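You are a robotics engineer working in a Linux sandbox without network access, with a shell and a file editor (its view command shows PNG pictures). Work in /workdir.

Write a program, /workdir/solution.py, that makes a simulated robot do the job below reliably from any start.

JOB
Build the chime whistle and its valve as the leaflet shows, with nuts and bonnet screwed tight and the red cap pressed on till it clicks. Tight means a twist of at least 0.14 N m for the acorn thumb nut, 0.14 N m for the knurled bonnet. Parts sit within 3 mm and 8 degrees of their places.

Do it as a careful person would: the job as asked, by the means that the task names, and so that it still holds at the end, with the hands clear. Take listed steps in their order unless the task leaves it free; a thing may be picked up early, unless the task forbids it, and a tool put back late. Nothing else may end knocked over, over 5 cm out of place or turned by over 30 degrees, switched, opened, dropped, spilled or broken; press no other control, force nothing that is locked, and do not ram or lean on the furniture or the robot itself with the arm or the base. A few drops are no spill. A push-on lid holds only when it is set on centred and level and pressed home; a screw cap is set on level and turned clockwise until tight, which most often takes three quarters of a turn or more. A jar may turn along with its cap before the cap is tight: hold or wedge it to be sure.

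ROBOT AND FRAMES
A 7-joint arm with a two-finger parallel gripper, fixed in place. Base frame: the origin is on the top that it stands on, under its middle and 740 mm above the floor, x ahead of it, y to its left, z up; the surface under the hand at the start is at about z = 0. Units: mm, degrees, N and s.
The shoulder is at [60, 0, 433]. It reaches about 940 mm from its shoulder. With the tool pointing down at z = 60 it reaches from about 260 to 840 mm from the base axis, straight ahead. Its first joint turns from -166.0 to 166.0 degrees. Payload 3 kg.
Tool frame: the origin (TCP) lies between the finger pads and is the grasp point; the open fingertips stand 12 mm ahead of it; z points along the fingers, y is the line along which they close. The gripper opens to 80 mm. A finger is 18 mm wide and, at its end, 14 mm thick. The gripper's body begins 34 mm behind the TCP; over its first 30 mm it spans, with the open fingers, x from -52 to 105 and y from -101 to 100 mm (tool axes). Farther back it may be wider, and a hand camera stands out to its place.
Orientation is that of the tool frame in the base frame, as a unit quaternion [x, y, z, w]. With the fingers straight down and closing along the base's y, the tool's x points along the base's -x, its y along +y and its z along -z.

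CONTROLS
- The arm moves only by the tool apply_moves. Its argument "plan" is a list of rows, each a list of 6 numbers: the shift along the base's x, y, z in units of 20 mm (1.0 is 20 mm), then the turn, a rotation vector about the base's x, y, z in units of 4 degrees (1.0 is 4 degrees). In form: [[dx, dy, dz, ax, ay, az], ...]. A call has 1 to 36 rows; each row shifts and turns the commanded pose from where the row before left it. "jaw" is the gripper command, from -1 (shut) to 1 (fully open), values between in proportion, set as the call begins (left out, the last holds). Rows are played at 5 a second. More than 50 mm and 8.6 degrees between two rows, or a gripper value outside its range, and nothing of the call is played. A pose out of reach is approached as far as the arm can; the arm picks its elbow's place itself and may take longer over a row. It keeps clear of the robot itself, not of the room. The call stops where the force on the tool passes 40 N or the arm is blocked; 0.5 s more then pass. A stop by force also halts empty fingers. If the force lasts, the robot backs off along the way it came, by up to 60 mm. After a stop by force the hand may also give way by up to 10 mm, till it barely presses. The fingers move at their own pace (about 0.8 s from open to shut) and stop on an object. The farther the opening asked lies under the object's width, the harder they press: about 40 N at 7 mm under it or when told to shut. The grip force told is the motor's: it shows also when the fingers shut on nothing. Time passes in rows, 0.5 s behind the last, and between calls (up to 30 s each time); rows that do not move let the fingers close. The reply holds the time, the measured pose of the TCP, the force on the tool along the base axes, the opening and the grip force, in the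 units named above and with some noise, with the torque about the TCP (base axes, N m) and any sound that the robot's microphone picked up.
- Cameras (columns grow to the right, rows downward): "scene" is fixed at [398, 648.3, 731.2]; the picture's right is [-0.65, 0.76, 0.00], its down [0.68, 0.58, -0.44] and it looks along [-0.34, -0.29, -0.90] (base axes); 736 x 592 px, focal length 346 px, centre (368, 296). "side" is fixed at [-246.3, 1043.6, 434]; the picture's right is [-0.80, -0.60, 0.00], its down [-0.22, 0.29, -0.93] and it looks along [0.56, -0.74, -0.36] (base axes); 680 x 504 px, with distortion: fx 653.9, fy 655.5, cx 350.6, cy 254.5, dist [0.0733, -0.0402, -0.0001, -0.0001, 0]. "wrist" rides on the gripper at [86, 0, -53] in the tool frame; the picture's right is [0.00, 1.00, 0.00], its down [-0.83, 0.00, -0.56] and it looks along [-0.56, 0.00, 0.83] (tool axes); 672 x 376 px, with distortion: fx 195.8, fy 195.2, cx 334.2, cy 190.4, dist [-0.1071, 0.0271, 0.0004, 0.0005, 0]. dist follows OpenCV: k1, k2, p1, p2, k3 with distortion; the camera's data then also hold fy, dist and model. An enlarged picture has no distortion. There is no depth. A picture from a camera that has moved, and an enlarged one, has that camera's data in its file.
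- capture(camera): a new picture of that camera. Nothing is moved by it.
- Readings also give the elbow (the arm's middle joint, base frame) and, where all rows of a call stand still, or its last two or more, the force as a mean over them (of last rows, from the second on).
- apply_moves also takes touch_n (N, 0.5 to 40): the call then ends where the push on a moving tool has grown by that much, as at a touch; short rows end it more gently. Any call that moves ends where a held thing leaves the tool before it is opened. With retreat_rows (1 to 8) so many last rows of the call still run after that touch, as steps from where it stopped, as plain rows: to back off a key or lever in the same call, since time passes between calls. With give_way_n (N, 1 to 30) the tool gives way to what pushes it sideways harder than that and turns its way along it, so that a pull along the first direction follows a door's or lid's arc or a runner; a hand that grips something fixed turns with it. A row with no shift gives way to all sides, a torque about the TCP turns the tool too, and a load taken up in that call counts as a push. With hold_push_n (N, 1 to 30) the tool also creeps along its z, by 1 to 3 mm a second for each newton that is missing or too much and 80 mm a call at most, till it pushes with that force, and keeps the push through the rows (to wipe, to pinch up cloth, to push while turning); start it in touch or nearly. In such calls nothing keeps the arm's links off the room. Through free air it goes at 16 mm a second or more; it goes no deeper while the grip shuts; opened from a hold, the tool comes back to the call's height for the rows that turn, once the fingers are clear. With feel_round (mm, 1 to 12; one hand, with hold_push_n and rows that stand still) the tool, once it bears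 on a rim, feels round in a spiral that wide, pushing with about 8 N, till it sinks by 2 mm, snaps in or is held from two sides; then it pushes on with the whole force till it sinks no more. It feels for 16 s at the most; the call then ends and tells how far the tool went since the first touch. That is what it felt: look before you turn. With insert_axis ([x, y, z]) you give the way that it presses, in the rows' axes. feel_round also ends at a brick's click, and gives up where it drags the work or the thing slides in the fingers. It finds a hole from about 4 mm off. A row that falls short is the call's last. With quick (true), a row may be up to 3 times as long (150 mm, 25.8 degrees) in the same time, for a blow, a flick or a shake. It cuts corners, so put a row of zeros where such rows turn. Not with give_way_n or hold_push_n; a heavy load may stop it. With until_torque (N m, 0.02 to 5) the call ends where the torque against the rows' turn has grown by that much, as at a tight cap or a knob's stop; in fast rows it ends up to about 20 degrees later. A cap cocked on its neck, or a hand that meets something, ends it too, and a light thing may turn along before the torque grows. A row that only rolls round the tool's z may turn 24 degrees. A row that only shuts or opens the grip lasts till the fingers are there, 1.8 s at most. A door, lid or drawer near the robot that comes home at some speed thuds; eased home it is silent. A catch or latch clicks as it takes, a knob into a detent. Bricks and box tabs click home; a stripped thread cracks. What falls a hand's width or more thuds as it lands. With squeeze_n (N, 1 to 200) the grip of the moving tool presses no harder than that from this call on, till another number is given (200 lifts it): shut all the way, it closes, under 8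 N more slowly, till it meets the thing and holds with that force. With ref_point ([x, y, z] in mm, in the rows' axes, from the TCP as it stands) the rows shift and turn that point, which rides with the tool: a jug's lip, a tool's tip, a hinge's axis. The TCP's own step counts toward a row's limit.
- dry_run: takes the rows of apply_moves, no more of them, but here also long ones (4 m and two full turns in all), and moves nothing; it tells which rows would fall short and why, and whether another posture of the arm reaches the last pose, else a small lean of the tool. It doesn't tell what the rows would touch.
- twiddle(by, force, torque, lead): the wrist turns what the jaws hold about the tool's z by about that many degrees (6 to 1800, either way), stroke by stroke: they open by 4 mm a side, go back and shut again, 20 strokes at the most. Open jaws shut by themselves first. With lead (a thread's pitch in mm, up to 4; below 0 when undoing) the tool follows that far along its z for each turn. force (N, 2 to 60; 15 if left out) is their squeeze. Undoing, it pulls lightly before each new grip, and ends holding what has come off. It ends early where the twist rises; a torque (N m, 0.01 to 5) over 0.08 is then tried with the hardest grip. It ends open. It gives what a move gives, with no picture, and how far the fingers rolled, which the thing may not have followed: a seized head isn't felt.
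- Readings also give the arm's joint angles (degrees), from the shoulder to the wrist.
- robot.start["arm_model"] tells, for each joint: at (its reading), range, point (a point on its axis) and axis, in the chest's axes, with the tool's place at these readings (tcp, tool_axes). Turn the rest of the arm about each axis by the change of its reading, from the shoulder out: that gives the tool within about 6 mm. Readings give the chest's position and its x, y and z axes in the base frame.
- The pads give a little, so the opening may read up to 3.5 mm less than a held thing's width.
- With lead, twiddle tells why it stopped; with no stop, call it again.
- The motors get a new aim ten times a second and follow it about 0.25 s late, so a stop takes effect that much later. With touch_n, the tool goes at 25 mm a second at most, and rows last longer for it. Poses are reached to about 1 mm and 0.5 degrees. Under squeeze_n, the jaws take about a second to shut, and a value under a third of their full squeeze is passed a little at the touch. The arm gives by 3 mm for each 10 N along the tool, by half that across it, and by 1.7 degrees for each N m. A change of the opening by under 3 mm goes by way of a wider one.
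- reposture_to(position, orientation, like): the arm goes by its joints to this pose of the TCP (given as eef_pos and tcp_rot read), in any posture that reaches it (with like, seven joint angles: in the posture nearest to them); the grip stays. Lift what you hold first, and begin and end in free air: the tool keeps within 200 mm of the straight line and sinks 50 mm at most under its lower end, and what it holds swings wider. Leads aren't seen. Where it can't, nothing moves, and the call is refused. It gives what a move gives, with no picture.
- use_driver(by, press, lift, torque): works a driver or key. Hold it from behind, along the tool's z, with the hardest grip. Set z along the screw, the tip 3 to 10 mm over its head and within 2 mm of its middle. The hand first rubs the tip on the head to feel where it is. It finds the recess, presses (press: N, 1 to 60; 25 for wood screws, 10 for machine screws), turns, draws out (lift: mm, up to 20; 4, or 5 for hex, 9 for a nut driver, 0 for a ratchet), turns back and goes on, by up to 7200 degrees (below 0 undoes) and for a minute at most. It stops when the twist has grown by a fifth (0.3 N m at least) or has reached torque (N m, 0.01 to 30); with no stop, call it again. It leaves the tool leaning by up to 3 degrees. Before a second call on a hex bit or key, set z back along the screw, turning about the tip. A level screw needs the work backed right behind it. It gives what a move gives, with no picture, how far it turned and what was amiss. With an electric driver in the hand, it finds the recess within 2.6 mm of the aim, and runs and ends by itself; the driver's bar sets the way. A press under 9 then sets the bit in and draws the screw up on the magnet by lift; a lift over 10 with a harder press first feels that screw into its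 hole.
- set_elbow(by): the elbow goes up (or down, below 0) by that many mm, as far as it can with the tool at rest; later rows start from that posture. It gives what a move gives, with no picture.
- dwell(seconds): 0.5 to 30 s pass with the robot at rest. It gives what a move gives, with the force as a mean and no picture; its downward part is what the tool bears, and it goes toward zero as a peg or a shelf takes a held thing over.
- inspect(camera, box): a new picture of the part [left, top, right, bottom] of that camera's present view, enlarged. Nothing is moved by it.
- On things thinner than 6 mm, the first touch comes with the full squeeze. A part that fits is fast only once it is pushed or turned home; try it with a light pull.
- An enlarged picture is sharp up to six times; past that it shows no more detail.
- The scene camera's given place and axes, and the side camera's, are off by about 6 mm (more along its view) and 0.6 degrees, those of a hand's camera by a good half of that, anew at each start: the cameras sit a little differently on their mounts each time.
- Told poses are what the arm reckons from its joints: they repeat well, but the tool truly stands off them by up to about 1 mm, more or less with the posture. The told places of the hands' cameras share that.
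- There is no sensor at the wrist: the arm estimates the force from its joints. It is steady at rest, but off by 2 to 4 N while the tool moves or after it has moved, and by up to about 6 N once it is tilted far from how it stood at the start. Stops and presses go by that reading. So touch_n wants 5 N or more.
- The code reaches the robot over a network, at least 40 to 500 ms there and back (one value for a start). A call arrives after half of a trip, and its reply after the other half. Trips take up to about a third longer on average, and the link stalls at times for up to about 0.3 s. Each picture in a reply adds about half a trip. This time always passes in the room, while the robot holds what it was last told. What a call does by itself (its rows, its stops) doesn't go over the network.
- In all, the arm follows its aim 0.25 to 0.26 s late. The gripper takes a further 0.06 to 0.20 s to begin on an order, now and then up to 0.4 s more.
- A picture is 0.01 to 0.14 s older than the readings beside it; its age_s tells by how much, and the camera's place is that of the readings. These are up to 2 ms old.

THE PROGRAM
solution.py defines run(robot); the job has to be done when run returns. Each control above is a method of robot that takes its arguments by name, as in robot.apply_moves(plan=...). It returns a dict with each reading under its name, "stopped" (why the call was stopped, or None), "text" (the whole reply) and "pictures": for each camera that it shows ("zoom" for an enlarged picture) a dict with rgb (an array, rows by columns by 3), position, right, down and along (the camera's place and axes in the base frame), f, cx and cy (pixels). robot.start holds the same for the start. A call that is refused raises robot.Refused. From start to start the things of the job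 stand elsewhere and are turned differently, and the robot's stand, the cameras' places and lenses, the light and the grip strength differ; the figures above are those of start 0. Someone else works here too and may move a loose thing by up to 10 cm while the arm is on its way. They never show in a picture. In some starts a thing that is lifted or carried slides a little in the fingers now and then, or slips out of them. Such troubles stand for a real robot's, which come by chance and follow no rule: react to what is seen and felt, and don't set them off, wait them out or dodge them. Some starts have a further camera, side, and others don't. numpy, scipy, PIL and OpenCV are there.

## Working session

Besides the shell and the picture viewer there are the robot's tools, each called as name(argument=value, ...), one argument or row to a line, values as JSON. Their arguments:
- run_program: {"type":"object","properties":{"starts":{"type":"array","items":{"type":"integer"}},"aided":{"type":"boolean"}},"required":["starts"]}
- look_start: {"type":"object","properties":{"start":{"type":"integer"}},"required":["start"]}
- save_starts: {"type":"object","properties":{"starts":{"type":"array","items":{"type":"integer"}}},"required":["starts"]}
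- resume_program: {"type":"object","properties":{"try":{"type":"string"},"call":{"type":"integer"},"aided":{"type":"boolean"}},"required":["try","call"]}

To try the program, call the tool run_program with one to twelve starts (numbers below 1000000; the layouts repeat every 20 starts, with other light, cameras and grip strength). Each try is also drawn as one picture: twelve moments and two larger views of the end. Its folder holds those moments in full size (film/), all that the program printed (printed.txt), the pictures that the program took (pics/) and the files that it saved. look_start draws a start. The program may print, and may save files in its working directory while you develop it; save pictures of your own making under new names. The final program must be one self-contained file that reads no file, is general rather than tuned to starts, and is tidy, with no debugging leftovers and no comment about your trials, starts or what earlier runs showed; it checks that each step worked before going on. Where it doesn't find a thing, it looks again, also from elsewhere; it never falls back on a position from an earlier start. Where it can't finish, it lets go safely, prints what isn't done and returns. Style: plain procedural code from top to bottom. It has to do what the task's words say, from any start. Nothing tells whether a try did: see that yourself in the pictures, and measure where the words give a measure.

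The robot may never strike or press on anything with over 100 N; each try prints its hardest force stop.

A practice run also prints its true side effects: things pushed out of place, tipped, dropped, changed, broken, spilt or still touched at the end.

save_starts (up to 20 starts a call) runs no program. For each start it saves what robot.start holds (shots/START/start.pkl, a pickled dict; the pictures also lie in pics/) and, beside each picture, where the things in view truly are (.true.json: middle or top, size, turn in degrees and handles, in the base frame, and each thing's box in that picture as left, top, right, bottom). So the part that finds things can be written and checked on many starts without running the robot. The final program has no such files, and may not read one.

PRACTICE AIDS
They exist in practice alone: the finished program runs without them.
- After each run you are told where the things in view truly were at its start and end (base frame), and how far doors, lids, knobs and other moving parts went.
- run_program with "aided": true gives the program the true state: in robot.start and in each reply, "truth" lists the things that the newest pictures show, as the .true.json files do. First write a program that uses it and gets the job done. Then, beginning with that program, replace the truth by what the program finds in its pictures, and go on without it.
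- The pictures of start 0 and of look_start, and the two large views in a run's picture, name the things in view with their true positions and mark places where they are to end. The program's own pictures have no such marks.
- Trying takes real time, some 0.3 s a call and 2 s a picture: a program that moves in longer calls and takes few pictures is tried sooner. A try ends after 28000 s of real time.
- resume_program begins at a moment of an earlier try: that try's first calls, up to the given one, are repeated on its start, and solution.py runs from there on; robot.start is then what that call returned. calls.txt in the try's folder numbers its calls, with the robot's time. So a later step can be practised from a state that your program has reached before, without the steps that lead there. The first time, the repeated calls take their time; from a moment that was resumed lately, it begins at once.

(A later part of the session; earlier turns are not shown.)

```bash
cd /workdir && cat src/15_hand.py src/20_geom.py src/30_camera.py src/32_colour.py src/35_models.py
```

```text
EDGE_CONTRAST = 0.012
HOVER = 65.0
FINE_SPANS = (1.5, 1, 0.7, 0.5, 0.3, 0.25)
SQUEEZE = {'nut': 34, 'bonnet': 28}
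PITCH, TIGHT = 1.0, 0.14
COLOURS = {'brass': (7, 61), 'red': (7, 33), 'steel': (3, 23)}  # the least and the greatest width of a part's patch
TILE = (174, 35, 494, 215)
SURE, DOUBTFUL = 0.55, 0.25


def hand_boxes(opening):
    """The hand as boxes in the tool frame: fingers first, then body, camera and wrist."""
    gap = opening / 2
    boxes = []
    for x, inner, outer, back, front in ((9, 0, 14, -10, 12), (10, 7, 21, -22, -10), (10.5, 12, 26.5, -34, -22)):
        boxes += [((-x, gap + inner, back), (x, gap + outer, front)), ((-x, -gap - outer, back), (x, -gap - inner, front))]
    boxes += [((-21, -102, -70), (21, 102, -34)), ((-32, -104, -128), (32, 104, -62)), ((-53, -18, -88), (-20, 18, -41)),
              ((72, -15, -90), (113, 15, -46)), ((30, -7, -102), (80, 7, -66)), ((-46, -46, -260), (46, 46, -104)),
              ((-72, -90, -150), (72, 0, -104))]
    return np.array(boxes, float)
# ---------------------------------------------------------------- geometry

def unit(v):
    v = np.asarray(v, float)
    return v / np.maximum(np.linalg.norm(v, axis=-1, keepdims=True), 1e-9)


def turn(axis, degrees):
    """Rotation matrices about the x, y or z axis (0, 1 or 2)."""
    a = np.radians(np.asarray(degrees, float))
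    i, j = (axis + 1) % 3, (axis + 2) % 3
    m = np.zeros(a.shape + (3, 3))
    m[..., axis, axis] = 1
    m[..., i, i] = m[..., j, j] = np.cos(a)
    m[..., j, i] = np.sin(a)
    m[..., i, j] = -np.sin(a)
    return m


def spin(vector):
    """The rotation matrix of a rotation vector given in degrees."""
    return cv2.Rodrigues(np.radians(np.array(vector, float)))[0]


def spin_of(matrix):
    return np.degrees(cv2.Rodrigues(matrix)[0].ravel())


def angle_between(a, b):
    return np.degrees(np.arccos(np.clip(np.dot(unit(a), unit(b)), -1, 1)))


def heading(v):
    return np.degrees(np.arctan2(v[1], v[0]))


def pointing(azimuth, tilt):
    """The unit vector that leans from upright by tilt, towards azimuth."""
    return turn(2, azimuth) @ turn(1, tilt) @ UP


def frame_about(axis, towards=(1.0, 0.013, 0.007)):
    first = unit(towards - np.dot(towards, axis) * axis)
    return np.column_stack([first, np.cross(axis, first), axis])


def tool_frame(azimuth, tilt=0.0):
    """The tool pointing down with its camera towards azimuth; a positive tilt raises the camera."""
    return turn(2, azimuth) @ turn(1, -np.asarray(tilt, float)) @ np.diag([1.0, -1.0, -1.0])


def placed(pose, points):
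    """Points given in the frame of a level thing at pose (x, y, yaw), in the base frame."""
    return np.asarray(points, float) @ turn(2, pose[2]).T + [pose[0], pose[1], 0]


def relative(pose, points):
    return (np.asarray(points, float) - [pose[0], pose[1], 0]) @ turn(2, pose[2])


def corners(low, high):
    return np.array([[x, y, z] for x in (low[0], high[0]) for y in (low[1], high[1]) for z in (low[2], high[2])], float)


def box_distance(points, low, high):
    """Signed distance of points from an axis-parallel box."""
    beyond = [np.abs(points[..., k] - (low[..., k] + high[..., k]) / 2) - (high[..., k] - low[..., k]) / 2 for k in range(points.shape[-1])]
    return np.sqrt(sum(np.maximum(d, 0) ** 2 for d in beyond)) + np.minimum(reduce(np.maximum, beyond), 0)


def crosses_box(points, eye, low, high):
    """Whether the line of sight from each point to the eye passes through an axis-parallel box."""
    way = eye - points
    way = np.where(np.abs(way) < 1e-9, 1e-9, way)
    a, b = (low - points) / way, (high - points) / way
    return np.maximum(np.minimum(a, b).max(-1), 0) < np.minimum(np.maximum(a, b).min(-1), 1)


def box_edges(low, high, step, eye=None):
    """Points along a box's edges and their directions; with an eye, only those that it can see."""
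    points, tangents = [np.zeros((0, 3))], [np.zeros((0, 3))]
    for k in range(3):
        i, j = (k + 1) % 3, (k + 2) % 3
        count = max(1, int((high[k] - low[k]) / step))
        for a, b in ((low, low), (low, high), (high, low), (high, high)):
            if eye is None or any(eye[n] < low[n] if side is low else eye[n] > high[n] for n, side in ((i, a), (j, b))):
                line = np.zeros((count, 3))
                line[:, k], line[:, i], line[:, j] = low[k] + (np.arange(count) + 0.5) / count * (high[k] - low[k]), a[i], b[j]
                points.append(line)
                tangents.append(np.tile(np.eye(3)[k], (count, 1)))
    return np.vstack(points), np.vstack(tangents)


def behind_part(shape, foot, axis, points, eye):
    """Whether a turned part, taken as a stack of cylinders, hides points from the eye."""
    frame = frame_about(axis)
    start, way = (points - foot) @ frame, (eye - points) @ frame
    way[:, 2] += 1e-6
    nearest = -(start[:, :2] * way[:, :2]).sum(1) / np.maximum((way[:, :2] ** 2).sum(1), 1e-9)
    hidden = np.zeros(len(points), bool)
    for ring in shape['rings']:
        ends = np.sort((np.array([[ring[:, 2].min()], [ring[:, 2].max()]]) - start[:, 2]) / way[:, 2], 0).clip(0, 1)
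        closest = start[:, :2] + np.clip(nearest, *ends)[:, None] * way[:, :2]
        hidden |= (ends[1] > ends[0]) & (np.linalg.norm(closest, axis=1) < ring[:, 0].max() + 0.3)
    return hidden
# ---------------------------------------------------------------- pictures

def as_view(picture):
    """A picture with its camera: told_p and told_R as reported, p and R as corrected."""
    axes = np.array([picture['right'], picture['down'], picture['along']], float)
    u, _, vt = np.linalg.svd(axes)
    place = np.array(picture['position'], float)
    return dict(rgb=np.asarray(picture['rgb']), p=place, R=u @ vt, told_p=place, told_R=u @ vt,
                f=np.array([picture['f'], picture.get('fy', picture['f'])], float),
                c=np.array([picture['cx'], picture['cy']], float) - 0.5, dist=picture.get('dist'))


def correct(view, error):
    """Applies a mounting error (shift in mm, turn in degrees, both in the camera's axes)."""
    view['p'] = view['told_p'] + error[:3] @ view['told_R']
    view['R'] = spin(error[3:]) @ view['told_R']
    return view


def project(view, points):
    """Pixel places of points; those behind the camera come to lie far outside the picture."""
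    q = (np.asarray(points, float) - view['p']) @ view['R'].T
    xy = q[..., :2] / np.maximum(q[..., 2:], 1e-3)
    if view['dist'] is not None:
        r2 = np.minimum((xy ** 2).sum(-1, keepdims=True), 4.0)
        xy = xy * (1 + view['dist'][0] * r2 + view['dist'][1] * r2 ** 2)
    return xy * view['f'] / np.maximum(np.abs(xy * view['f']).max(-1, keepdims=True) / 2e4, 1) + view['c']


def sight(view, pixels):
    """Unit rays through pixels."""
    seen = (np.asarray(pixels, float) - view['c']) / view['f']
    xy = seen
    if view['dist'] is not None:
        for _ in range(12):
            r2 = np.minimum((xy ** 2).sum(-1, keepdims=True), 4.0)
            xy = seen / (1 + view['dist'][0] * r2 + view['dist'][1] * r2 ** 2)
    return unit(xy @ view['R'][:2] + view['R'][2])


def at_height(view, pixels, z):
    rays = sight(view, pixels)
    return view['p'] + rays * ((z - view['p'][2]) / np.minimum(rays[..., 2:], -1e-3))


def in_picture(view, pixels, border=0):
    height, width = view['rgb'].shape[:2]
    return np.all((pixels >= border) & (pixels <= [width - 1 - border, height - 1 - border]), -1)


def sample(image, pixels):
    """Interpolated values of an image at pixel places; zero outside it."""
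    flat = pixels.reshape(-1, 2).astype(np.float32)
    count = len(flat)
    flat = np.vstack([flat, np.zeros((-count % 512 + 512, 2), np.float32)]).reshape(-1, 512, 2)
    values = cv2.remap(image, flat, None, cv2.INTER_LINEAR)
    return values.reshape((-1,) + image.shape[2:])[:count].reshape(pixels.shape[:-1] + image.shape[2:])


def gradients(view):
    """Colour gradients in which changes of hue count for more than changes of brightness."""
    if 'gradients' not in view:
        log = np.log(cv2.GaussianBlur(view['rgb'].astype(np.float32), (0, 0), 1.2) + 12)
        tone = np.dstack([0.6 * log.mean(2), 1.5 * (log[..., 0] - log[..., 1]), log[..., 2] - log[..., :2].mean(2)])
        view['gradients'] = [cv2.Sobel(tone, cv2.CV_32F, dx, 1 - dx, scale=0.125) for dx in (1, 0)]
    return view['gradients']


# ---------------------------------------------------------------- fitting models to edges

def outline(shape, foot, axis, eye, step=1.0):
    """Points on the edges of a turned part that can be seen from the eye, and their directions."""
    frame = frame_about(axis, eye - foot + 1e-6)
    far, _, high = (eye - foot) @ frame
    profile, normal = shape['profile'], shape['normal']
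    points, tangents = [], []
    for k, (r, h) in enumerate(profile):
        phi = np.linspace(0, 2 * np.pi, max(12, int(2 * np.pi * r / step)), endpoint=False)
        facing = [n[0] * (far * np.cos(phi) - r) + n[1] * (high - h) > 0 for n in (normal[k - 1], normal[k])]
        phi = phi[(facing[0] | facing[1]) if shape['sharp'][k] else (facing[0] != facing[1]) & (r > 0.5)]
        points.append(np.column_stack([r * np.cos(phi), r * np.sin(phi), np.full(len(phi), h)]))
        tangents.append(np.column_stack([-np.sin(phi), np.cos(phi), 0 * phi]))
        dr, dh = profile[(k + 1) % len(profile)] - profile[k]
        cosine = (r * normal[k, 0] - normal[k, 1] * (high - h)) / (far * normal[k, 0] + 1e-9)
        if dh > 0 and abs(cosine) < 1:
            count = max(1, int(np.hypot(dr, dh) / step))
            share = (np.arange(count)[:, None] + 0.5) / count
            for sine in (np.sqrt(1 - cosine ** 2), -np.sqrt(1 - cosine ** 2)):
                way = np.array([dr * cosine, dr * sine, dh])
                points.append([r * cosine, r * sine, h] + share * way)
                tangents.append(np.tile(unit(way), (count, 1)))
    points, tangents = np.vstack(points), np.vstack(tangents)
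    reach = np.arange(0.8, np.hypot(2 * shape['radius'], shape['height']), 0.7)
    path = points[:, None] + unit([far, 0, high] - points)[:, None] * reach[:, None]
    rows = np.clip(np.rint(path[..., 2] * 10 + 1).astype(int), 0, shape['solid'].shape[0] - 1)
    columns = np.minimum(np.rint(np.hypot(path[..., 0], path[..., 1]) * 10).astype(int), shape['solid'].shape[1] - 1)
    clear = ~shape['solid'][rows, columns].any(1)
    return foot + points[clear] @ frame.T, tangents[clear] @ frame.T


def edge_profiles(view, points, tangents, span):
    """Edge strength across model edges, span mm to either side of each."""
    pixels = project(view, points)
    along = unit(project(view, points + 0.2 * tangents) - pixels)
    across = along[:, ::-1] * [1, -1]
    scale = view['f'][0] / np.median((points - view['p']) @ view['R'][2])
    offsets = np.arange(-int(span * scale) - 3, int(span * scale) + 4, 1.0)
    spots = pixels[:, None] + offsets[:, None] * across[:, None]
    slope = 0
    for slide in (-2, 0, 2):
        gx, gy = (sample(g, spots + slide * along[:, None]) for g in gradients(view))
        slope = slope + gx * across[:, None, :1] + gy * across[:, None, 1:]
    strength = np.linalg.norm(slope, axis=2) / 3 * in_picture(view, spots, 3)
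    return pixels, across, offsets, strength, scale


def fit_edges(views, model, start, prior, spans, keep=None):
    """Fits parameters so that the model's edges lie on the pictures' edges.

    model(view, values) gives visible edge points, their directions and a function that projects
    those points for other values. prior holds how far each value may be expected to stray from
    start; spans are the search widths in mm, round by round. Gives the values, the share of the
    model's edges that found support, and the values' standard errors."""
    values, prior = np.array(start, float), np.array(prior, float)
    support, normal = 0.0, np.diag(prior ** -2)
    for span in spans:
        rows = []
        for view in views:
            points, tangents, reproject = model(view, values)
            use = in_picture(view, project(view, points), 4) & ~behind_hand(view, points)
            if keep is not None:
                use &= keep(view, points)
            if use.sum() < 8:
                continue
            pixels, across, offsets, strength, scale = edge_profiles(view, points[use], tangents[use], 2 * span)
            left, middle, right = strength[:, :-2], strength[:, 1:-1], strength[:, 2:]
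            peak = (middle > left) & (middle >= right)
            where = offsets[1:-1] + 0.5 * np.clip((right - left) / np.maximum(2 * middle - left - right, 1e-6), -1, 1)
            worth = peak * middle ** 2 / (middle ** 2 + EDGE_CONTRAST ** 2)
            jacobian = np.stack([((reproject(values + 0.01 * e)[use] - pixels) * across).sum(1) / 0.01
                                 for e in np.eye(len(values))], 1)
            rows.append((jacobian / scale, where / scale, worth, np.full(len(pixels), np.hypot(span, 0.7 / scale))))
        if not rows:
            return values, 0.0, prior
        change = np.zeros(len(values))
        for _ in range(5):
            normal, pull, found = np.diag(prior ** -2), (start - values) / prior ** 2, []
            for jacobian, where, worth, width in rows:
                vote = worth * np.exp(-0.5 * ((where - (jacobian @ change)[:, None]) / width[:, None]) ** 2)
                found.append(vote.max(1))
                vote = vote / (vote.sum(1, keepdims=True) + 0.3) / (8 * width[:, None] ** 2)
                normal += jacobian.T @ (jacobian * vote.sum(1)[:, None])
                pull += jacobian.T @ (vote * where).sum(1)
            change = np.linalg.solve(normal, pull)
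        values = values + change
        support = np.concatenate(found).mean()
    return values, support, np.sqrt(np.diag(np.linalg.inv(normal)))


def behind_hand(view, points):
    """Whether the fingers or the gripper's body hide points in a picture from the wrist."""
    hidden = np.zeros(points.shape[:-1], bool)
    if 'tool' in view:
        p, R, opening = view['tool']
        local, eye = (points - p) @ R, (view['p'] - p) @ R
        for low, high in hand_boxes(opening)[:7]:
            hidden |= crosses_box(local, eye, low - 0.7, high + 0.7)
    return hidden


def paint(view, image, points, value):
    """Fills the outline of a convex body, or of as much of it as lies before the camera."""
    depth = (points - view['p']) @ view['R'][2] - 8
    a, b = np.nonzero((depth[:, None] > 0) & (depth < 0))
    points = np.vstack([points[depth > 0], points[a] + (points[b] - points[a]) * (depth[a] / (depth[a] - depth[b]))[:, None]])
    if len(points):
        cv2.fillConvexPoly(image, cv2.convexHull(np.rint(project(view, points)).astype(np.int32)), value)


def uncovered(view):
    """A mask of the pixels that do not show the hand."""
    if 'uncovered' not in view:
        view['uncovered'] = np.ones(view['rgb'].shape[:2], np.float32)
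        p, R, opening = view['tool']
        for low, high in hand_boxes(opening)[:7]:
            paint(view, view['uncovered'], p + box_edges(low - 1.5, high + 1.5, 10)[0] @ R.T, 0)
    return view['uncovered']


def part_model(shape, pose_of, step=1.0):
    """The edge model of a turned part whose foot and axis are pose_of(values)."""
    def model(view, values):
        foot, axis = pose_of(values)
        points, tangents = outline(shape, foot, axis, view['p'], step)

        def reproject(other):
            new_foot, new_axis = pose_of(other)
            return project(view, new_foot + (points - foot) + np.cross(np.cross(axis, new_axis), points - foot))
        return points, tangents, reproject
    return model


def best_shift(view, points, tangents, span):
    """The shift across the line of sight, of up to span mm, that lays edges best on the picture."""
    use = in_picture(view, project(view, points), 4) & ~behind_hand(view, points)
    if use.sum() < 8:
        return np.zeros(3)
    points = points[use]
    pixels = project(view, points)
    across = unit(project(view, points + 0.2 * tangents[use]) - pixels)[:, ::-1] * [1, -1]
    scale = view['f'][0] / np.median((points - view['p']) @ view['R'][2])
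    steps = np.arange(-span * scale, span * scale + 1, max(1.5, span * scale / 24))
    shifts = np.stack(np.meshgrid(steps, steps), -1).reshape(-1, 2)
    every = max(1, len(pixels) // 200)
    gx, gy = (sample(g, pixels[::every] + shifts[:, None]) for g in gradients(view))
    strength = ((gx * across[::every, :1] + gy * across[::every, 1:]) ** 2).sum(2)
    other = ((gx * across[::every, 1:] - gy * across[::every, :1]) ** 2).sum(2)
    score = (strength / (strength + 3 * other + EDGE_CONTRAST ** 2)).mean(1)
    return shifts[score.argmax()] / scale @ view['R'][:2]
# ---------------------------------------------------------------- colours

def ramp(values, zero, one):
    return np.clip((values - zero) / (one - zero), 0, 1)


def chroma(rgb):
    """Red and blue against green, and green itself, as logarithms."""
    log = np.log(cv2.GaussianBlur(rgb.astype(np.float32), (0, 0), 0.9) + 6)
    return np.dstack([log[..., 0] - log[..., 1], log[..., 2] - log[..., 1], log[..., 1]])


def table_colour(views):
    """The colour of the green table top, against which all other colours are told."""
    tones = np.vstack([chroma(view['rgb'])[::3, ::3].reshape(-1, 3) for view in views])
    return np.median(tones[(tones[:, 0] + tones[:, 1] < -0.2) & (tones[:, 0] < -0.07)], 0).astype(np.float32)


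def colours(cell, view):
    """How much each pixel looks like each material, from 0 to 1."""
    if 'colours' not in view:
        red, blue, light = np.moveaxis(chroma(view['rgb']) - cell['green'], 2, 0)
        yellow = ramp(blue, -0.11, -0.22) * ramp(red, 0.0, 0.08)
        plain = ramp(blue, 0.16, 0.07) * (1 - yellow)
        grey = ramp(blue, 0.07, 0.16) * ramp(red, 0.48, 0.34)
        rust = ramp(red, 0.47, 0.55) * ramp(blue, 0.04, -0.04)
        view['colours'] = dict(table=plain * ramp(red, 0.22, 0.1), wood=plain * ramp(red, 0.22, 0.32) * (1 - rust), grey=grey,
                               paper=grey * ramp(light, -0.15, 0.1), steel=grey * ramp(light, -1.1, -0.6),
                               brass=np.maximum(yellow, rust), red=ramp(red, 0.55, 0.9) * ramp(blue, -0.2, -0.05))
    return view['colours']
def manifold_edges(cell, eye):
    """The edges of the manifold and of what is built on it that can be seen from the eye, in its own frame."""
    things = FITTINGS + [(SHAPES[part['name']], part['foot']) for part in cell['built']]
    edges = [box_edges(low, high, 4, eye) for low, high in (PLATE, BAR)]
    edges = [(points[points[:, 2] > box[0, 2]], ways[points[:, 2] > box[0, 2]]) for (points, ways), box in zip(edges, (PLATE, BAR))]
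    edges += [outline(shape, foot, UP, eye, 1.2) for shape, foot in things]
    points, tangents = (np.vstack(column) for column in zip(*edges))
    owner = np.repeat(np.arange(len(edges)), [len(edge[0]) for edge in edges]) - 2
    hidden = crosses_box(points, eye, BAR[0] + 0.5, BAR[1] - 0.5)
    for k, (shape, foot) in enumerate(things):
        hidden |= (owner != k) & behind_part(shape, foot, UP, points, eye)
    return points[~hidden], tangents[~hidden]


def fit_manifold(cell, views, pose, prior, spans, keep=None):
    """Fits the manifold's x, y, yaw and z and the six figures of the camera's mounting error."""
    def model(view, values):
        correct(view, values[4:])
        points, tangents = manifold_edges(cell, relative(values, view['p']) - values[3] * UP)

        def reproject(other):
            return project(correct(dict(view), other[4:]), placed(other, points) + other[3] * UP)
        return placed(values, points) + values[3] * UP, tangents @ turn(2, values[2]).T, reproject
    return fit_edges(views, model, np.concatenate([pose[:3], [0], cell['error']]), prior, spans, keep)


def fit_part(views, part, prior, spans, frame=None, keep=None):
    """Fits a part's middle (three figures, along frame) and the turn of its axis about frame's axes."""
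    shape, centre = SHAPES[part['name']], middle(part)
    frame = np.eye(3) if frame is None else frame

    def pose_of(values):
        axis = spin(frame @ values[3:]) @ part['axis']
        return centre + frame @ values[:3] - axis * shape['height'] / 2, axis
    values, support, _ = fit_edges(views, part_model(shape, pose_of), np.zeros(6), prior, spans, keep)
    foot, axis = pose_of(values)
    return dict(part, foot=foot, axis=axis), support
```

```bash
cd /workdir && cat src/47_parts.py src/80_screw.py src/90_run.py
```

```text
# ---------------------------------------------------------------- finding the parts

def ground_under(cell, point):
    on_board = any(np.all(np.abs(relative(board, point)[:2]) < BOARD[1, :2]) for board in cell['boards'])
    return BOARD[1, 2] if on_board else 0.0


def resting(name, spot, axis, ground):
    """A part with its middle over a spot and its lowest point on the ground."""
    shape = SHAPES[name]
    lowest_point = (shape['profile'][:, 1] * axis[2] - shape['profile'][:, 0] * np.hypot(*axis[:2])).min()
    return dict(name=name, axis=axis, foot=np.append(spot[:2] - axis[:2] * shape['height'] / 2, ground - lowest_point))


def can_rest(cell, part, ground):
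    """Whether a part's middle is over a board, if it is on one, or else the part is clear of the boards."""
    points = surface(part) if ground == 0 else middle(part)[None] * [1, 1, 0] + 5 * UP
    inside = -min([box_distance(relative(board, points), BOARD[0] - 99 * UP, BOARD[1] + 99 * UP * (ground > 0)).min()
                   for board in cell['boards']], default=99)
    return inside < 2 if ground == 0 else inside > -1


def stances(shape):
    """The directions that the axis of a part at rest can have."""
    axes = [UP] + list(pointing(np.arange(0, 360, 15), shape['rest']))
    return axes + [-UP] * (shape['kind'] in ('chamber', 'bell', 'bonnet', 'cap'))


def bodies(part):
    """The convex pieces of a part, as points."""
    frame = frame_about(part['axis'])
    return [part['foot'] + ring @ frame.T for ring in SHAPES[part['name']]['rings']]


def free_ground(cell, view):
    """A mask of the pixels that show neither the hand nor any of the big things."""
    mask = uncovered(view).copy()
    big = [box_edges(STAND[0] - 8, STAND[1] + 8, 40)[0]]
    if cell['leaflet'] is not None:
        sheet = box_edges(LEAFLET[0] - 5, LEAFLET[1] + 5, 40)[0] @ turn(1, LEAFLET_LEAN).T
        big += [placed(cell['leaflet'], piece) for piece in (sheet, corners(*EASEL[0]) * [1, 1.01, 0], corners(*EASEL[1]))]
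    pieces = [corners(low - 2, high + 2) for low, high in (PLATE, BAR + [(0, 0, 0), (32, 0, 0)])]
    pieces += [foot + ring * [1.3, 1.3, 1.02] for shape, foot in FITTINGS for ring in shape['rings']]
    pieces += [body + 2 * unit(body - middle(part)) for part in cell['built'] for body in bodies(part)]
    for body in big + [placed(cell['manifold'], piece) for piece in pieces]:
        paint(view, mask, body, 0)
    return mask


def flatten(cell, view):
    """What a picture shows, laid out on the table top at one millimetre a pixel."""
    height, width = view['rgb'].shape[:2]
    rim = at_height(view, np.array([(0, 0), (width, 0), (0, height), (width, height)]), 0)[:, :2]
    centre = at_height(view, np.array([width, height]) / 2, 0)[:2]
    origin, end = np.maximum(rim.min(0), centre - 380) - 70, np.minimum(rim.max(0), centre + 380) + 70
    x, y = np.meshgrid(*[np.arange(a, b) for a, b in zip(origin, end)])
    pixels = project(view, np.dstack([x, y, 0 * x]))
    known = (sample(free_ground(cell, view), pixels) > 0.99) & (sample(cell['table'], (np.dstack([x, y]) - MAP[0, 0]) / MAP_STEP) > 0.5)
    flat = dict(view=view, origin=origin, known=known.astype(np.float32))
    nearness = max(1, 0.77 * view['p'][2] / max(view['p'][2] - 82, 0.3 * view['p'][2]))
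    for colour, (least, most) in COLOURS.items():
        mask = sample(colours(cell, view)[colour], pixels)
        stretch = (mask > 0.2) | (colour != 'brass') & ~in_picture(view, pixels, 1)
        expanse = cv2.morphologyEx(stretch.astype(np.uint8), cv2.MORPH_OPEN, disc(int(most * nearness) | 1))
        mask *= 1 - cv2.dilate(expanse * in_picture(view, pixels, 1), disc(9))
        flat[colour] = cv2.morphologyEx(mask * known, cv2.MORPH_CLOSE, disc(least + 2))
    flat['steel'] *= 1 - cv2.dilate(np.maximum(flat['brass'], flat['red']), disc(5))
    return flat


def silhouette(flat, part):
    """The patch of table that a part hides, as a small mask and the place of its corner."""
    eye = flat['view']['p']
    shadows = [eye[:2] + (body - eye)[:, :2] * eye[2] / (eye[2] - body[:, 2:]) - flat['origin'] for body in bodies(part)]
    corner = np.floor(np.vstack(shadows).min(0)).astype(int) - 5
    mask = np.zeros((np.vstack(shadows).max(0).astype(int) - corner + 7)[::-1].clip(1, 400), np.float32)
    for shadow in shadows:
        cv2.fillConvexPoly(mask, cv2.convexHull(np.rint((shadow - corner) * 8).astype(np.int32)), 1, cv2.LINE_8, 3)
    return mask, corner


def window(image, corner, size):
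    """A piece of an image, with zeros where it reaches beyond the image."""
    return cv2.warpAffine(image, np.array([[1, 0, -corner[0]], [0, 1, -corner[1]]], float), (int(size[1]), int(size[0])))


def coverage(flat, part):
    """How much of a part's outline is in sight, is filled by its colour, and is overrun by it."""
    mask, corner = silhouette(flat, part)
    colour, known = (window(flat[key], corner, mask.shape) for key in (SHAPES[part['name']]['colour'], 'known'))
    rim = (cv2.dilate(mask, np.ones((7, 7))) - cv2.dilate(mask, np.ones((3, 3)))) * known
    seen = (mask * known).sum()
    return seen / mask.sum(), (mask * known * colour).sum() / (seen + 1), (rim * colour).sum() / (rim.sum() + 1)


def match_outline(cell, flat, colour, name, axis, spot, reach):
    """Shifts a part by up to reach mm to where its outline covers most of a colour."""
    part = resting(name, spot, axis, ground_under(cell, spot))
    mask, corner = silhouette(flat, part)
    gains = cv2.matchTemplate(window(colour, corner - reach, np.add(mask.shape, 2 * reach)), mask, cv2.TM_CCORR)
    shift = np.array(np.unravel_index(gains.argmax(), gains.shape)[::-1]) - reach
    return gains.max(), spot + np.append(shift, 0) * (1 - middle(part)[2] / flat['view']['p'][2])


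def fit_resting(views, name, spot, axis, ground, spans):
    """Fits the place of a part at rest, and the direction of one that lies on its side."""
    lying = abs(axis[2]) < 0.99
    tilt, prior = (SHAPES[name]['rest'], [3, 3, 10, SHAPES[name]['sway']]) if lying else (180 * (axis[2] < 0), [3, 3, 0.01, 0.01])

    def pose_of(values):
        part = resting(name, spot + np.append(values[:2], 0), pointing(heading(axis) + values[2], tilt + values[3]), ground)
        return part['foot'], part['axis']
    values, support, _ = fit_edges(views, part_model(SHAPES[name], pose_of), np.zeros(4), prior, spans)
    foot, axis = pose_of(values)
    return dict(name=name, foot=foot, axis=axis), support


def settle(cell, flat, name, axis, spot, spans=(2, 1.3, 0.8, 0.5, 0.4)):
    """Fits a resting part to a picture's edges; its merit tells how well it explains the picture."""
    best, first = dict(merit=-1), ground_under(cell, spot)
    ray = middle(resting(name, spot, axis, first)) - flat['view']['p']
    for ground in {ground_under(cell, spot + 9 * np.append(way, 0)) for way in CIRCLE[::3]}:
        part, support = fit_resting([flat['view']], name, spot + ray * (ground - first) / ray[2], axis, ground, spans)
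        seen, filled, overrun = coverage(flat, part)
        merit = min(support / SHAPES[name]['crisp'], max(support, 0.7)) * min(1, filled / SHAPES[name]['filled']) * (1 - overrun)
        merit *= (1 if can_rest(cell, part, ground) else 0.75) * (1 if axis[2] > 0.99 else 0.92)
        if merit * min(1, seen + 0.15) > best['merit']:
            best = dict(part, merit=merit * min(1, seen + 0.15), likeness=merit, seen=seen)
    return best


def identify(cell, flat, colour, blob):
    """The part that best explains a patch of one colour."""
    rows, columns = np.nonzero(blob)
    gains, eye = {}, flat['view']['p']
    centre = np.append(flat['origin'] + [columns.mean(), rows.mean()], 0)
    reach, guesses = int(min(max(np.ptp(rows), np.ptp(columns)) / 2, 45)) + 6, []
    for name, shape in SHAPES.items():
        if shape['colour'] == colour:
            gains[name] = (flat[colour] - 0.45 * shape['filled']) * flat['known']
            for axis in stances(shape):
                spot = centre + (eye - centre) * middle(resting(name, centre, axis, ground_under(cell, centre)))[2] / eye[2]
                score, spot = match_outline(cell, flat, gains[name], name, axis, spot * [1, 1, 0], reach)
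                guesses.append((score * (1.1 if axis[2] > 0.99 else 1), spot, name, axis))
    guesses.sort(key=lambda guess: -guess[0])
    tried, best = [], dict(merit=0)
    for score, spot, name, axis in guesses:
        sure = best['merit'] > SURE + 0.1
        if len(tried) >= (8 if sure else 14) or score < (0.7 if sure else 0.3) * guesses[0][0]:
            break
        if all(name != other or np.dot(axis, way) < 0.8 for other, way in tried):
            tried.append((name, axis))
            part = settle(cell, flat, name, axis, match_outline(cell, flat, gains[name], name, axis, spot, 6)[1])
            best = max(best, part, key=lambda found: found['merit'])
    return best


def blobs(flat, colour):
    """The patches of one colour that nothing accounts for yet, the largest first."""
    mask = cv2.morphologyEx((flat[colour] * flat['known'] > 0.4).astype(np.uint8), cv2.MORPH_OPEN, disc(COLOURS[colour][0]))
    _, labels, stats, _ = cv2.connectedComponentsWithStats(mask)
    return [labels == k for k in 1 + np.argsort(-stats[1:, 4]) if stats[k, 4] > (30 if colour == 'steel' else 100)]


def account_for(flat, part):
    mask, corner = silhouette(flat, part)
    flat['known'] *= 1 - window(cv2.dilate(mask, np.ones((7, 7))), -corner, flat['known'].shape)


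def parts_in(cell, flat):
    """The parts in a picture that nothing accounts for yet."""
    found = []
    for colour in COLOURS:
        for blob in blobs(flat, colour)[:8]:
            for _ in range(4):
                rest = [piece for piece in blobs(flat, colour) if (piece & blob).any()]
                part = identify(cell, flat, colour, rest[0]) if rest else dict(merit=0)
                if part['merit'] < DOUBTFUL:
                    break
                found.append(part)
                account_for(flat, part)
    return found
# ---------------------------------------------------------------- screwing and pressing

def sweep(cell, centre, angle, sink=0.0, rate=24, **options):
    """Turns the hand clockwise about the vertical line through a centre. Tells whether it was stopped."""
    p, R = cell['aim']
    rolling = R[2, 2] < -0.9995 and np.linalg.norm((p - centre)[:2]) < 0.01
    count = int(abs(angle) / min(rate, 24 if rolling else 8) - 0.001) + 1
    places = [swung(p, R, centre, angle * share)[0] - sink * share * UP for share in np.linspace(0, 1, count + 1)]
    rows = [np.append(shift / 20, (R[:, 2] if rolling else -UP) * angle / count / 4).tolist() for shift in np.diff(places, axis=0)]
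    if send(cell, 'apply_moves', plan=[[0.0] * 6] * ('jaw' in options) + rows, **options)['stopped']:
        return True
    cell['aim'] = places[-1], swung(p, R, centre, angle)[1]
    return False


def start_thread(cell, step):
    """Gives the held part its first turn on the thread, pressing lightly."""
    p, R = cell['p'] - 1.2 * UP, upright_frame(cell['held'], heading(np.cross(UP, cell['R'][:, 1])))
    centre = p + R @ cell['held']['foot']
    slide(cell, p, R, rest=0)
    angle = turning_room(room_of(cell), p, R, centre, cell['held']['width'] + 8, cell['joints'], 1)[0]
    if angle > 0:
        sweep(cell, centre, min(angle, 200 if R[2, 2] < -0.95 else 90), rate=8 if R[2, 2] < -0.95 else 4)


def resists(cell, step, plan):
    """Tries a nut or bonnet with short slow turns. Tells whether it stands up to the twist that counts as tight."""
    held = 0
    for _ in range(4):
        held += sweep(cell, plan['centre'], min(25, plan['span']), rate=5, jaw=-1, squeeze_n=SQUEEZE[step['name']], until_torque=TIGHT)
        set_jaws(cell, plan['opening'], squeeze_n=200)
        go(cell, *plan['pose'], rest=0)
        if held == 2:
            return True
    return False


def stroke(cell, step, plan, angle):
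    """Grips a nut or bonnet, turns it by an angle, lets go and turns back. Once it is tight, the fingers slip on it."""
    (p, R), centre, sink = plan['pose'], plan['centre'], PITCH * angle / 360
    stopped = sweep(cell, centre, angle, sink, jaw=-1, squeeze_n=SQUEEZE[step['name']])
    if not -3.5 < cell['opening'] - SHAPES[step['name']]['grips'][0][1] < 2.5:
        cell['lost'] = cell['built'].pop()['name'], centre
        raise Trouble(f"the {step['name']} is not between the fingers")
    if stopped:
        set_jaws(cell, plan['opening'], squeeze_n=200)
        angle, sink = angle / 2 - spin_of(cell['R'] @ swung(p, R, centre, angle / 2)[1].T)[2], 0
        go(cell, *swung(p, R, centre, angle), rest=0)
    if sweep(cell, centre, -angle, -sink, jaw=plan['opening'] / 40 - 1, squeeze_n=200):
        raise Trouble(f"the hand was stopped as it turned round the {step['name']}")
    part = cell['built'][-1]
    part['foot'] = part['foot'] - UP * min(PITCH * angle / 360, part['foot'][2] - step['tight'])


def tighten(cell, step):
    """Screws a started nut or bonnet down, stroke by stroke, until it is tight."""
    plan = plan_strokes(dict(cell, built=cell['built'][:-1]), step)
    if plan is None or plan['span'] < 20:
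        raise Trouble(f"there is no room to turn the {step['name']}")
    p, R = plan['pose']
    cell['tried'].append((p, R))
    travel(cell, p + 50 * UP, R, plan['posture'], opening=plan['opening'] + 6)
    if track_manifold(cell) > 3:
        raise Trouble('the manifold has moved')
    shift = (placed(cell['manifold'], step['over']) - plan['centre']) * [1, 1, 0]
    plan.update(pose=(p + shift, R), centre=plan['centre'] + shift)
    go(cell, p + shift + 28 * UP, R, rest=0, jaw=plan['opening'] / 40 - 1)
    go(cell, p + shift, speed=25, touch_n=10)
    for turns in [(cell['built'][-1]['foot'][2] - step['tight']) / PITCH + 1.7] + [1] * 3:
        count = int(np.ceil(360 * turns / min(plan['span'], 275)))
        for _ in range(count):
            stroke(cell, step, plan, 360 * turns / count)
        if resists(cell, step, plan):
            break
    else:
        raise Trouble(f"the {step['name']} does not get tight")
    rise(cell, 180)
    if not seated(cell, step, step['tight']):
        cell['lost'] = cell['built'].pop()['name'], plan['centre']
        raise Trouble(f"the {step['name']} is not down on its seat")


def press_home(cell, step):
    """Presses the cap down with the shut fingertips until it clicks."""
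    room, ways = room_of(cell), []
    top = placed(cell['manifold'], step['over']) * [1, 1, 0] + (step['home'] + SHAPES['cap']['height'] + 12) * UP
    for R in tool_frame(np.arange(0, 360, 20)):
        found = posture_for(room, top, R, cell['joints'], 0.01, [top + 30 * UP])
        if found and hand_clearance(room_of(dict(cell, built=cell['built'][:-1])), top - 8 * UP, R, 6) > 0:
            ways.append((found[1] + tried_before(cell, top, R), R, found[0]))
    if not ways:
        raise Trouble('there is no room to press the cap')
    _, R, posture = min(ways, key=lambda way: way[0])
    cell['tried'].append((top, R))
    travel(cell, top + 30 * UP, R, posture, opening=0)
    if track_manifold(cell) > 2:
        raise Trouble('the manifold has moved')
    for force in (25, 31):
        if not cell['clicked']:
            go(cell, top + 10 * UP, rest=2)
            slide(cell, top - 16 * UP, speed=10, touch_n=force)
    rise(cell, 170)
    if not seated(cell, step, step['home']):
        cell['lost'] = cell['built'].pop()['name'], top
        raise Trouble('the cap is not on its stem')
    if not cell['clicked']:
        raise Trouble('the cap has not clicked')
# ---------------------------------------------------------------- the job

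def recover(cell, step):
    """Gets the hand clear after a setback, and finds a part that has gone astray."""
    if cell['held'] is None and 1.5 < cell['opening'] < 45 and cell['gripping']:
        set_jaws(cell, cell['opening'] + 7, squeeze_n=200)
    if lowest(cell, cell['p'], cell['R']) < 160:
        rise(cell, 170)
    hold = cell['held']
    if hold is not None and (hold.get('unsure') or hold['name'] != step['name']):
        hold['unsure'] = True
        set_down(cell, 0 if abs(lean_of(hold)) < 35 else SHAPES[hold['name']]['rest'])
    if cell['lost'] is not None:
        (name, spot), cell['lost'] = cell['lost'], None
        set_jaws(cell, 80)
        at_seat = name == step['name'] and np.linalg.norm((spot - placed(cell['manifold'], step['over']))[:2]) < 25
        if at_seat and stand_over(cell, placed(cell['manifold'], step['over']), 260):
            track_manifold(cell)
            if any(seated(cell, step, step[height]) for height in ('home', 'tight') if height in step):
                return enter_built(cell, step, step['home'])
        look_for(cell, name, spot)


def carry_out(cell, step):
    """Does one step of the leaflet, trying again after a setback."""
    cell['tried'], cell['clicked'] = [], False
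    for attempt in range(20):
        try:
            if attempt:
                recover(cell, step)
            if not any(part['step'] == step['title'] for part in cell['built']):
                if cell['held'] is None:
                    fetch(cell, step)
                if cell['held'] is None:
                    continue
                put_on(cell, step)
            if 'tight' in step:
                tighten(cell, step)
            if step['name'] == 'cap' and not cell['clicked']:
                press_home(cell, step)
            return
        except Trouble as trouble:
            print(f"{step['title']}: {trouble}")
    raise Trouble(f"the {step['title']} could not be fitted")


def stand_clear(cell):
    """Puts down whatever is still held and leaves the hand open, well above the work."""
    for _ in range(3):
        try:
            if cell['held'] is None and cell['gripping']:
                set_jaws(cell, cell['opening'] + 7, squeeze_n=200)
            rise(cell, 200)
            if cell['held'] is not None:
                cell['held']['unsure'] = True
                set_down(cell, 0 if abs(lean_of(cell['held'])) < 35 else SHAPES[cell['held']['name']]['rest'])
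            return set_jaws(cell, 80)
        except Trouble as trouble:
            print(f'While standing clear: {trouble}')


def new_cell(robot):
    """All that the program knows about the robot and its surroundings."""
    cell = dict(robot=robot, error=np.zeros(6), manifold=None, wall=None, leaflet=None, boards=[],
                loose=[], built=[], held=None, lost=None, looks=[], tried=[], clicked=False)
    note(cell, robot.start)
    view = cell['lens'] = as_view(robot.start['pictures']['wrist'])
    cell['mount'] = (view['told_p'] - cell['p']) @ cell['R'], view['told_R'] @ cell['R']
    return cell


def run(robot):
    cell, steps = new_cell(robot), list(STEPS)
    try:
        views = survey_furniture(cell)
        search(cell, list(SHAPES), specks(cell, views), 10)
        while steps:
            carry_out(cell, steps[0])
            print(f"{steps.pop(0)['title']}: done")
    except Trouble as trouble:
        print(f"Stopping: {trouble}. Not done: {', '.join(step['title'] for step in steps)}.")
    stand_clear(cell)
```

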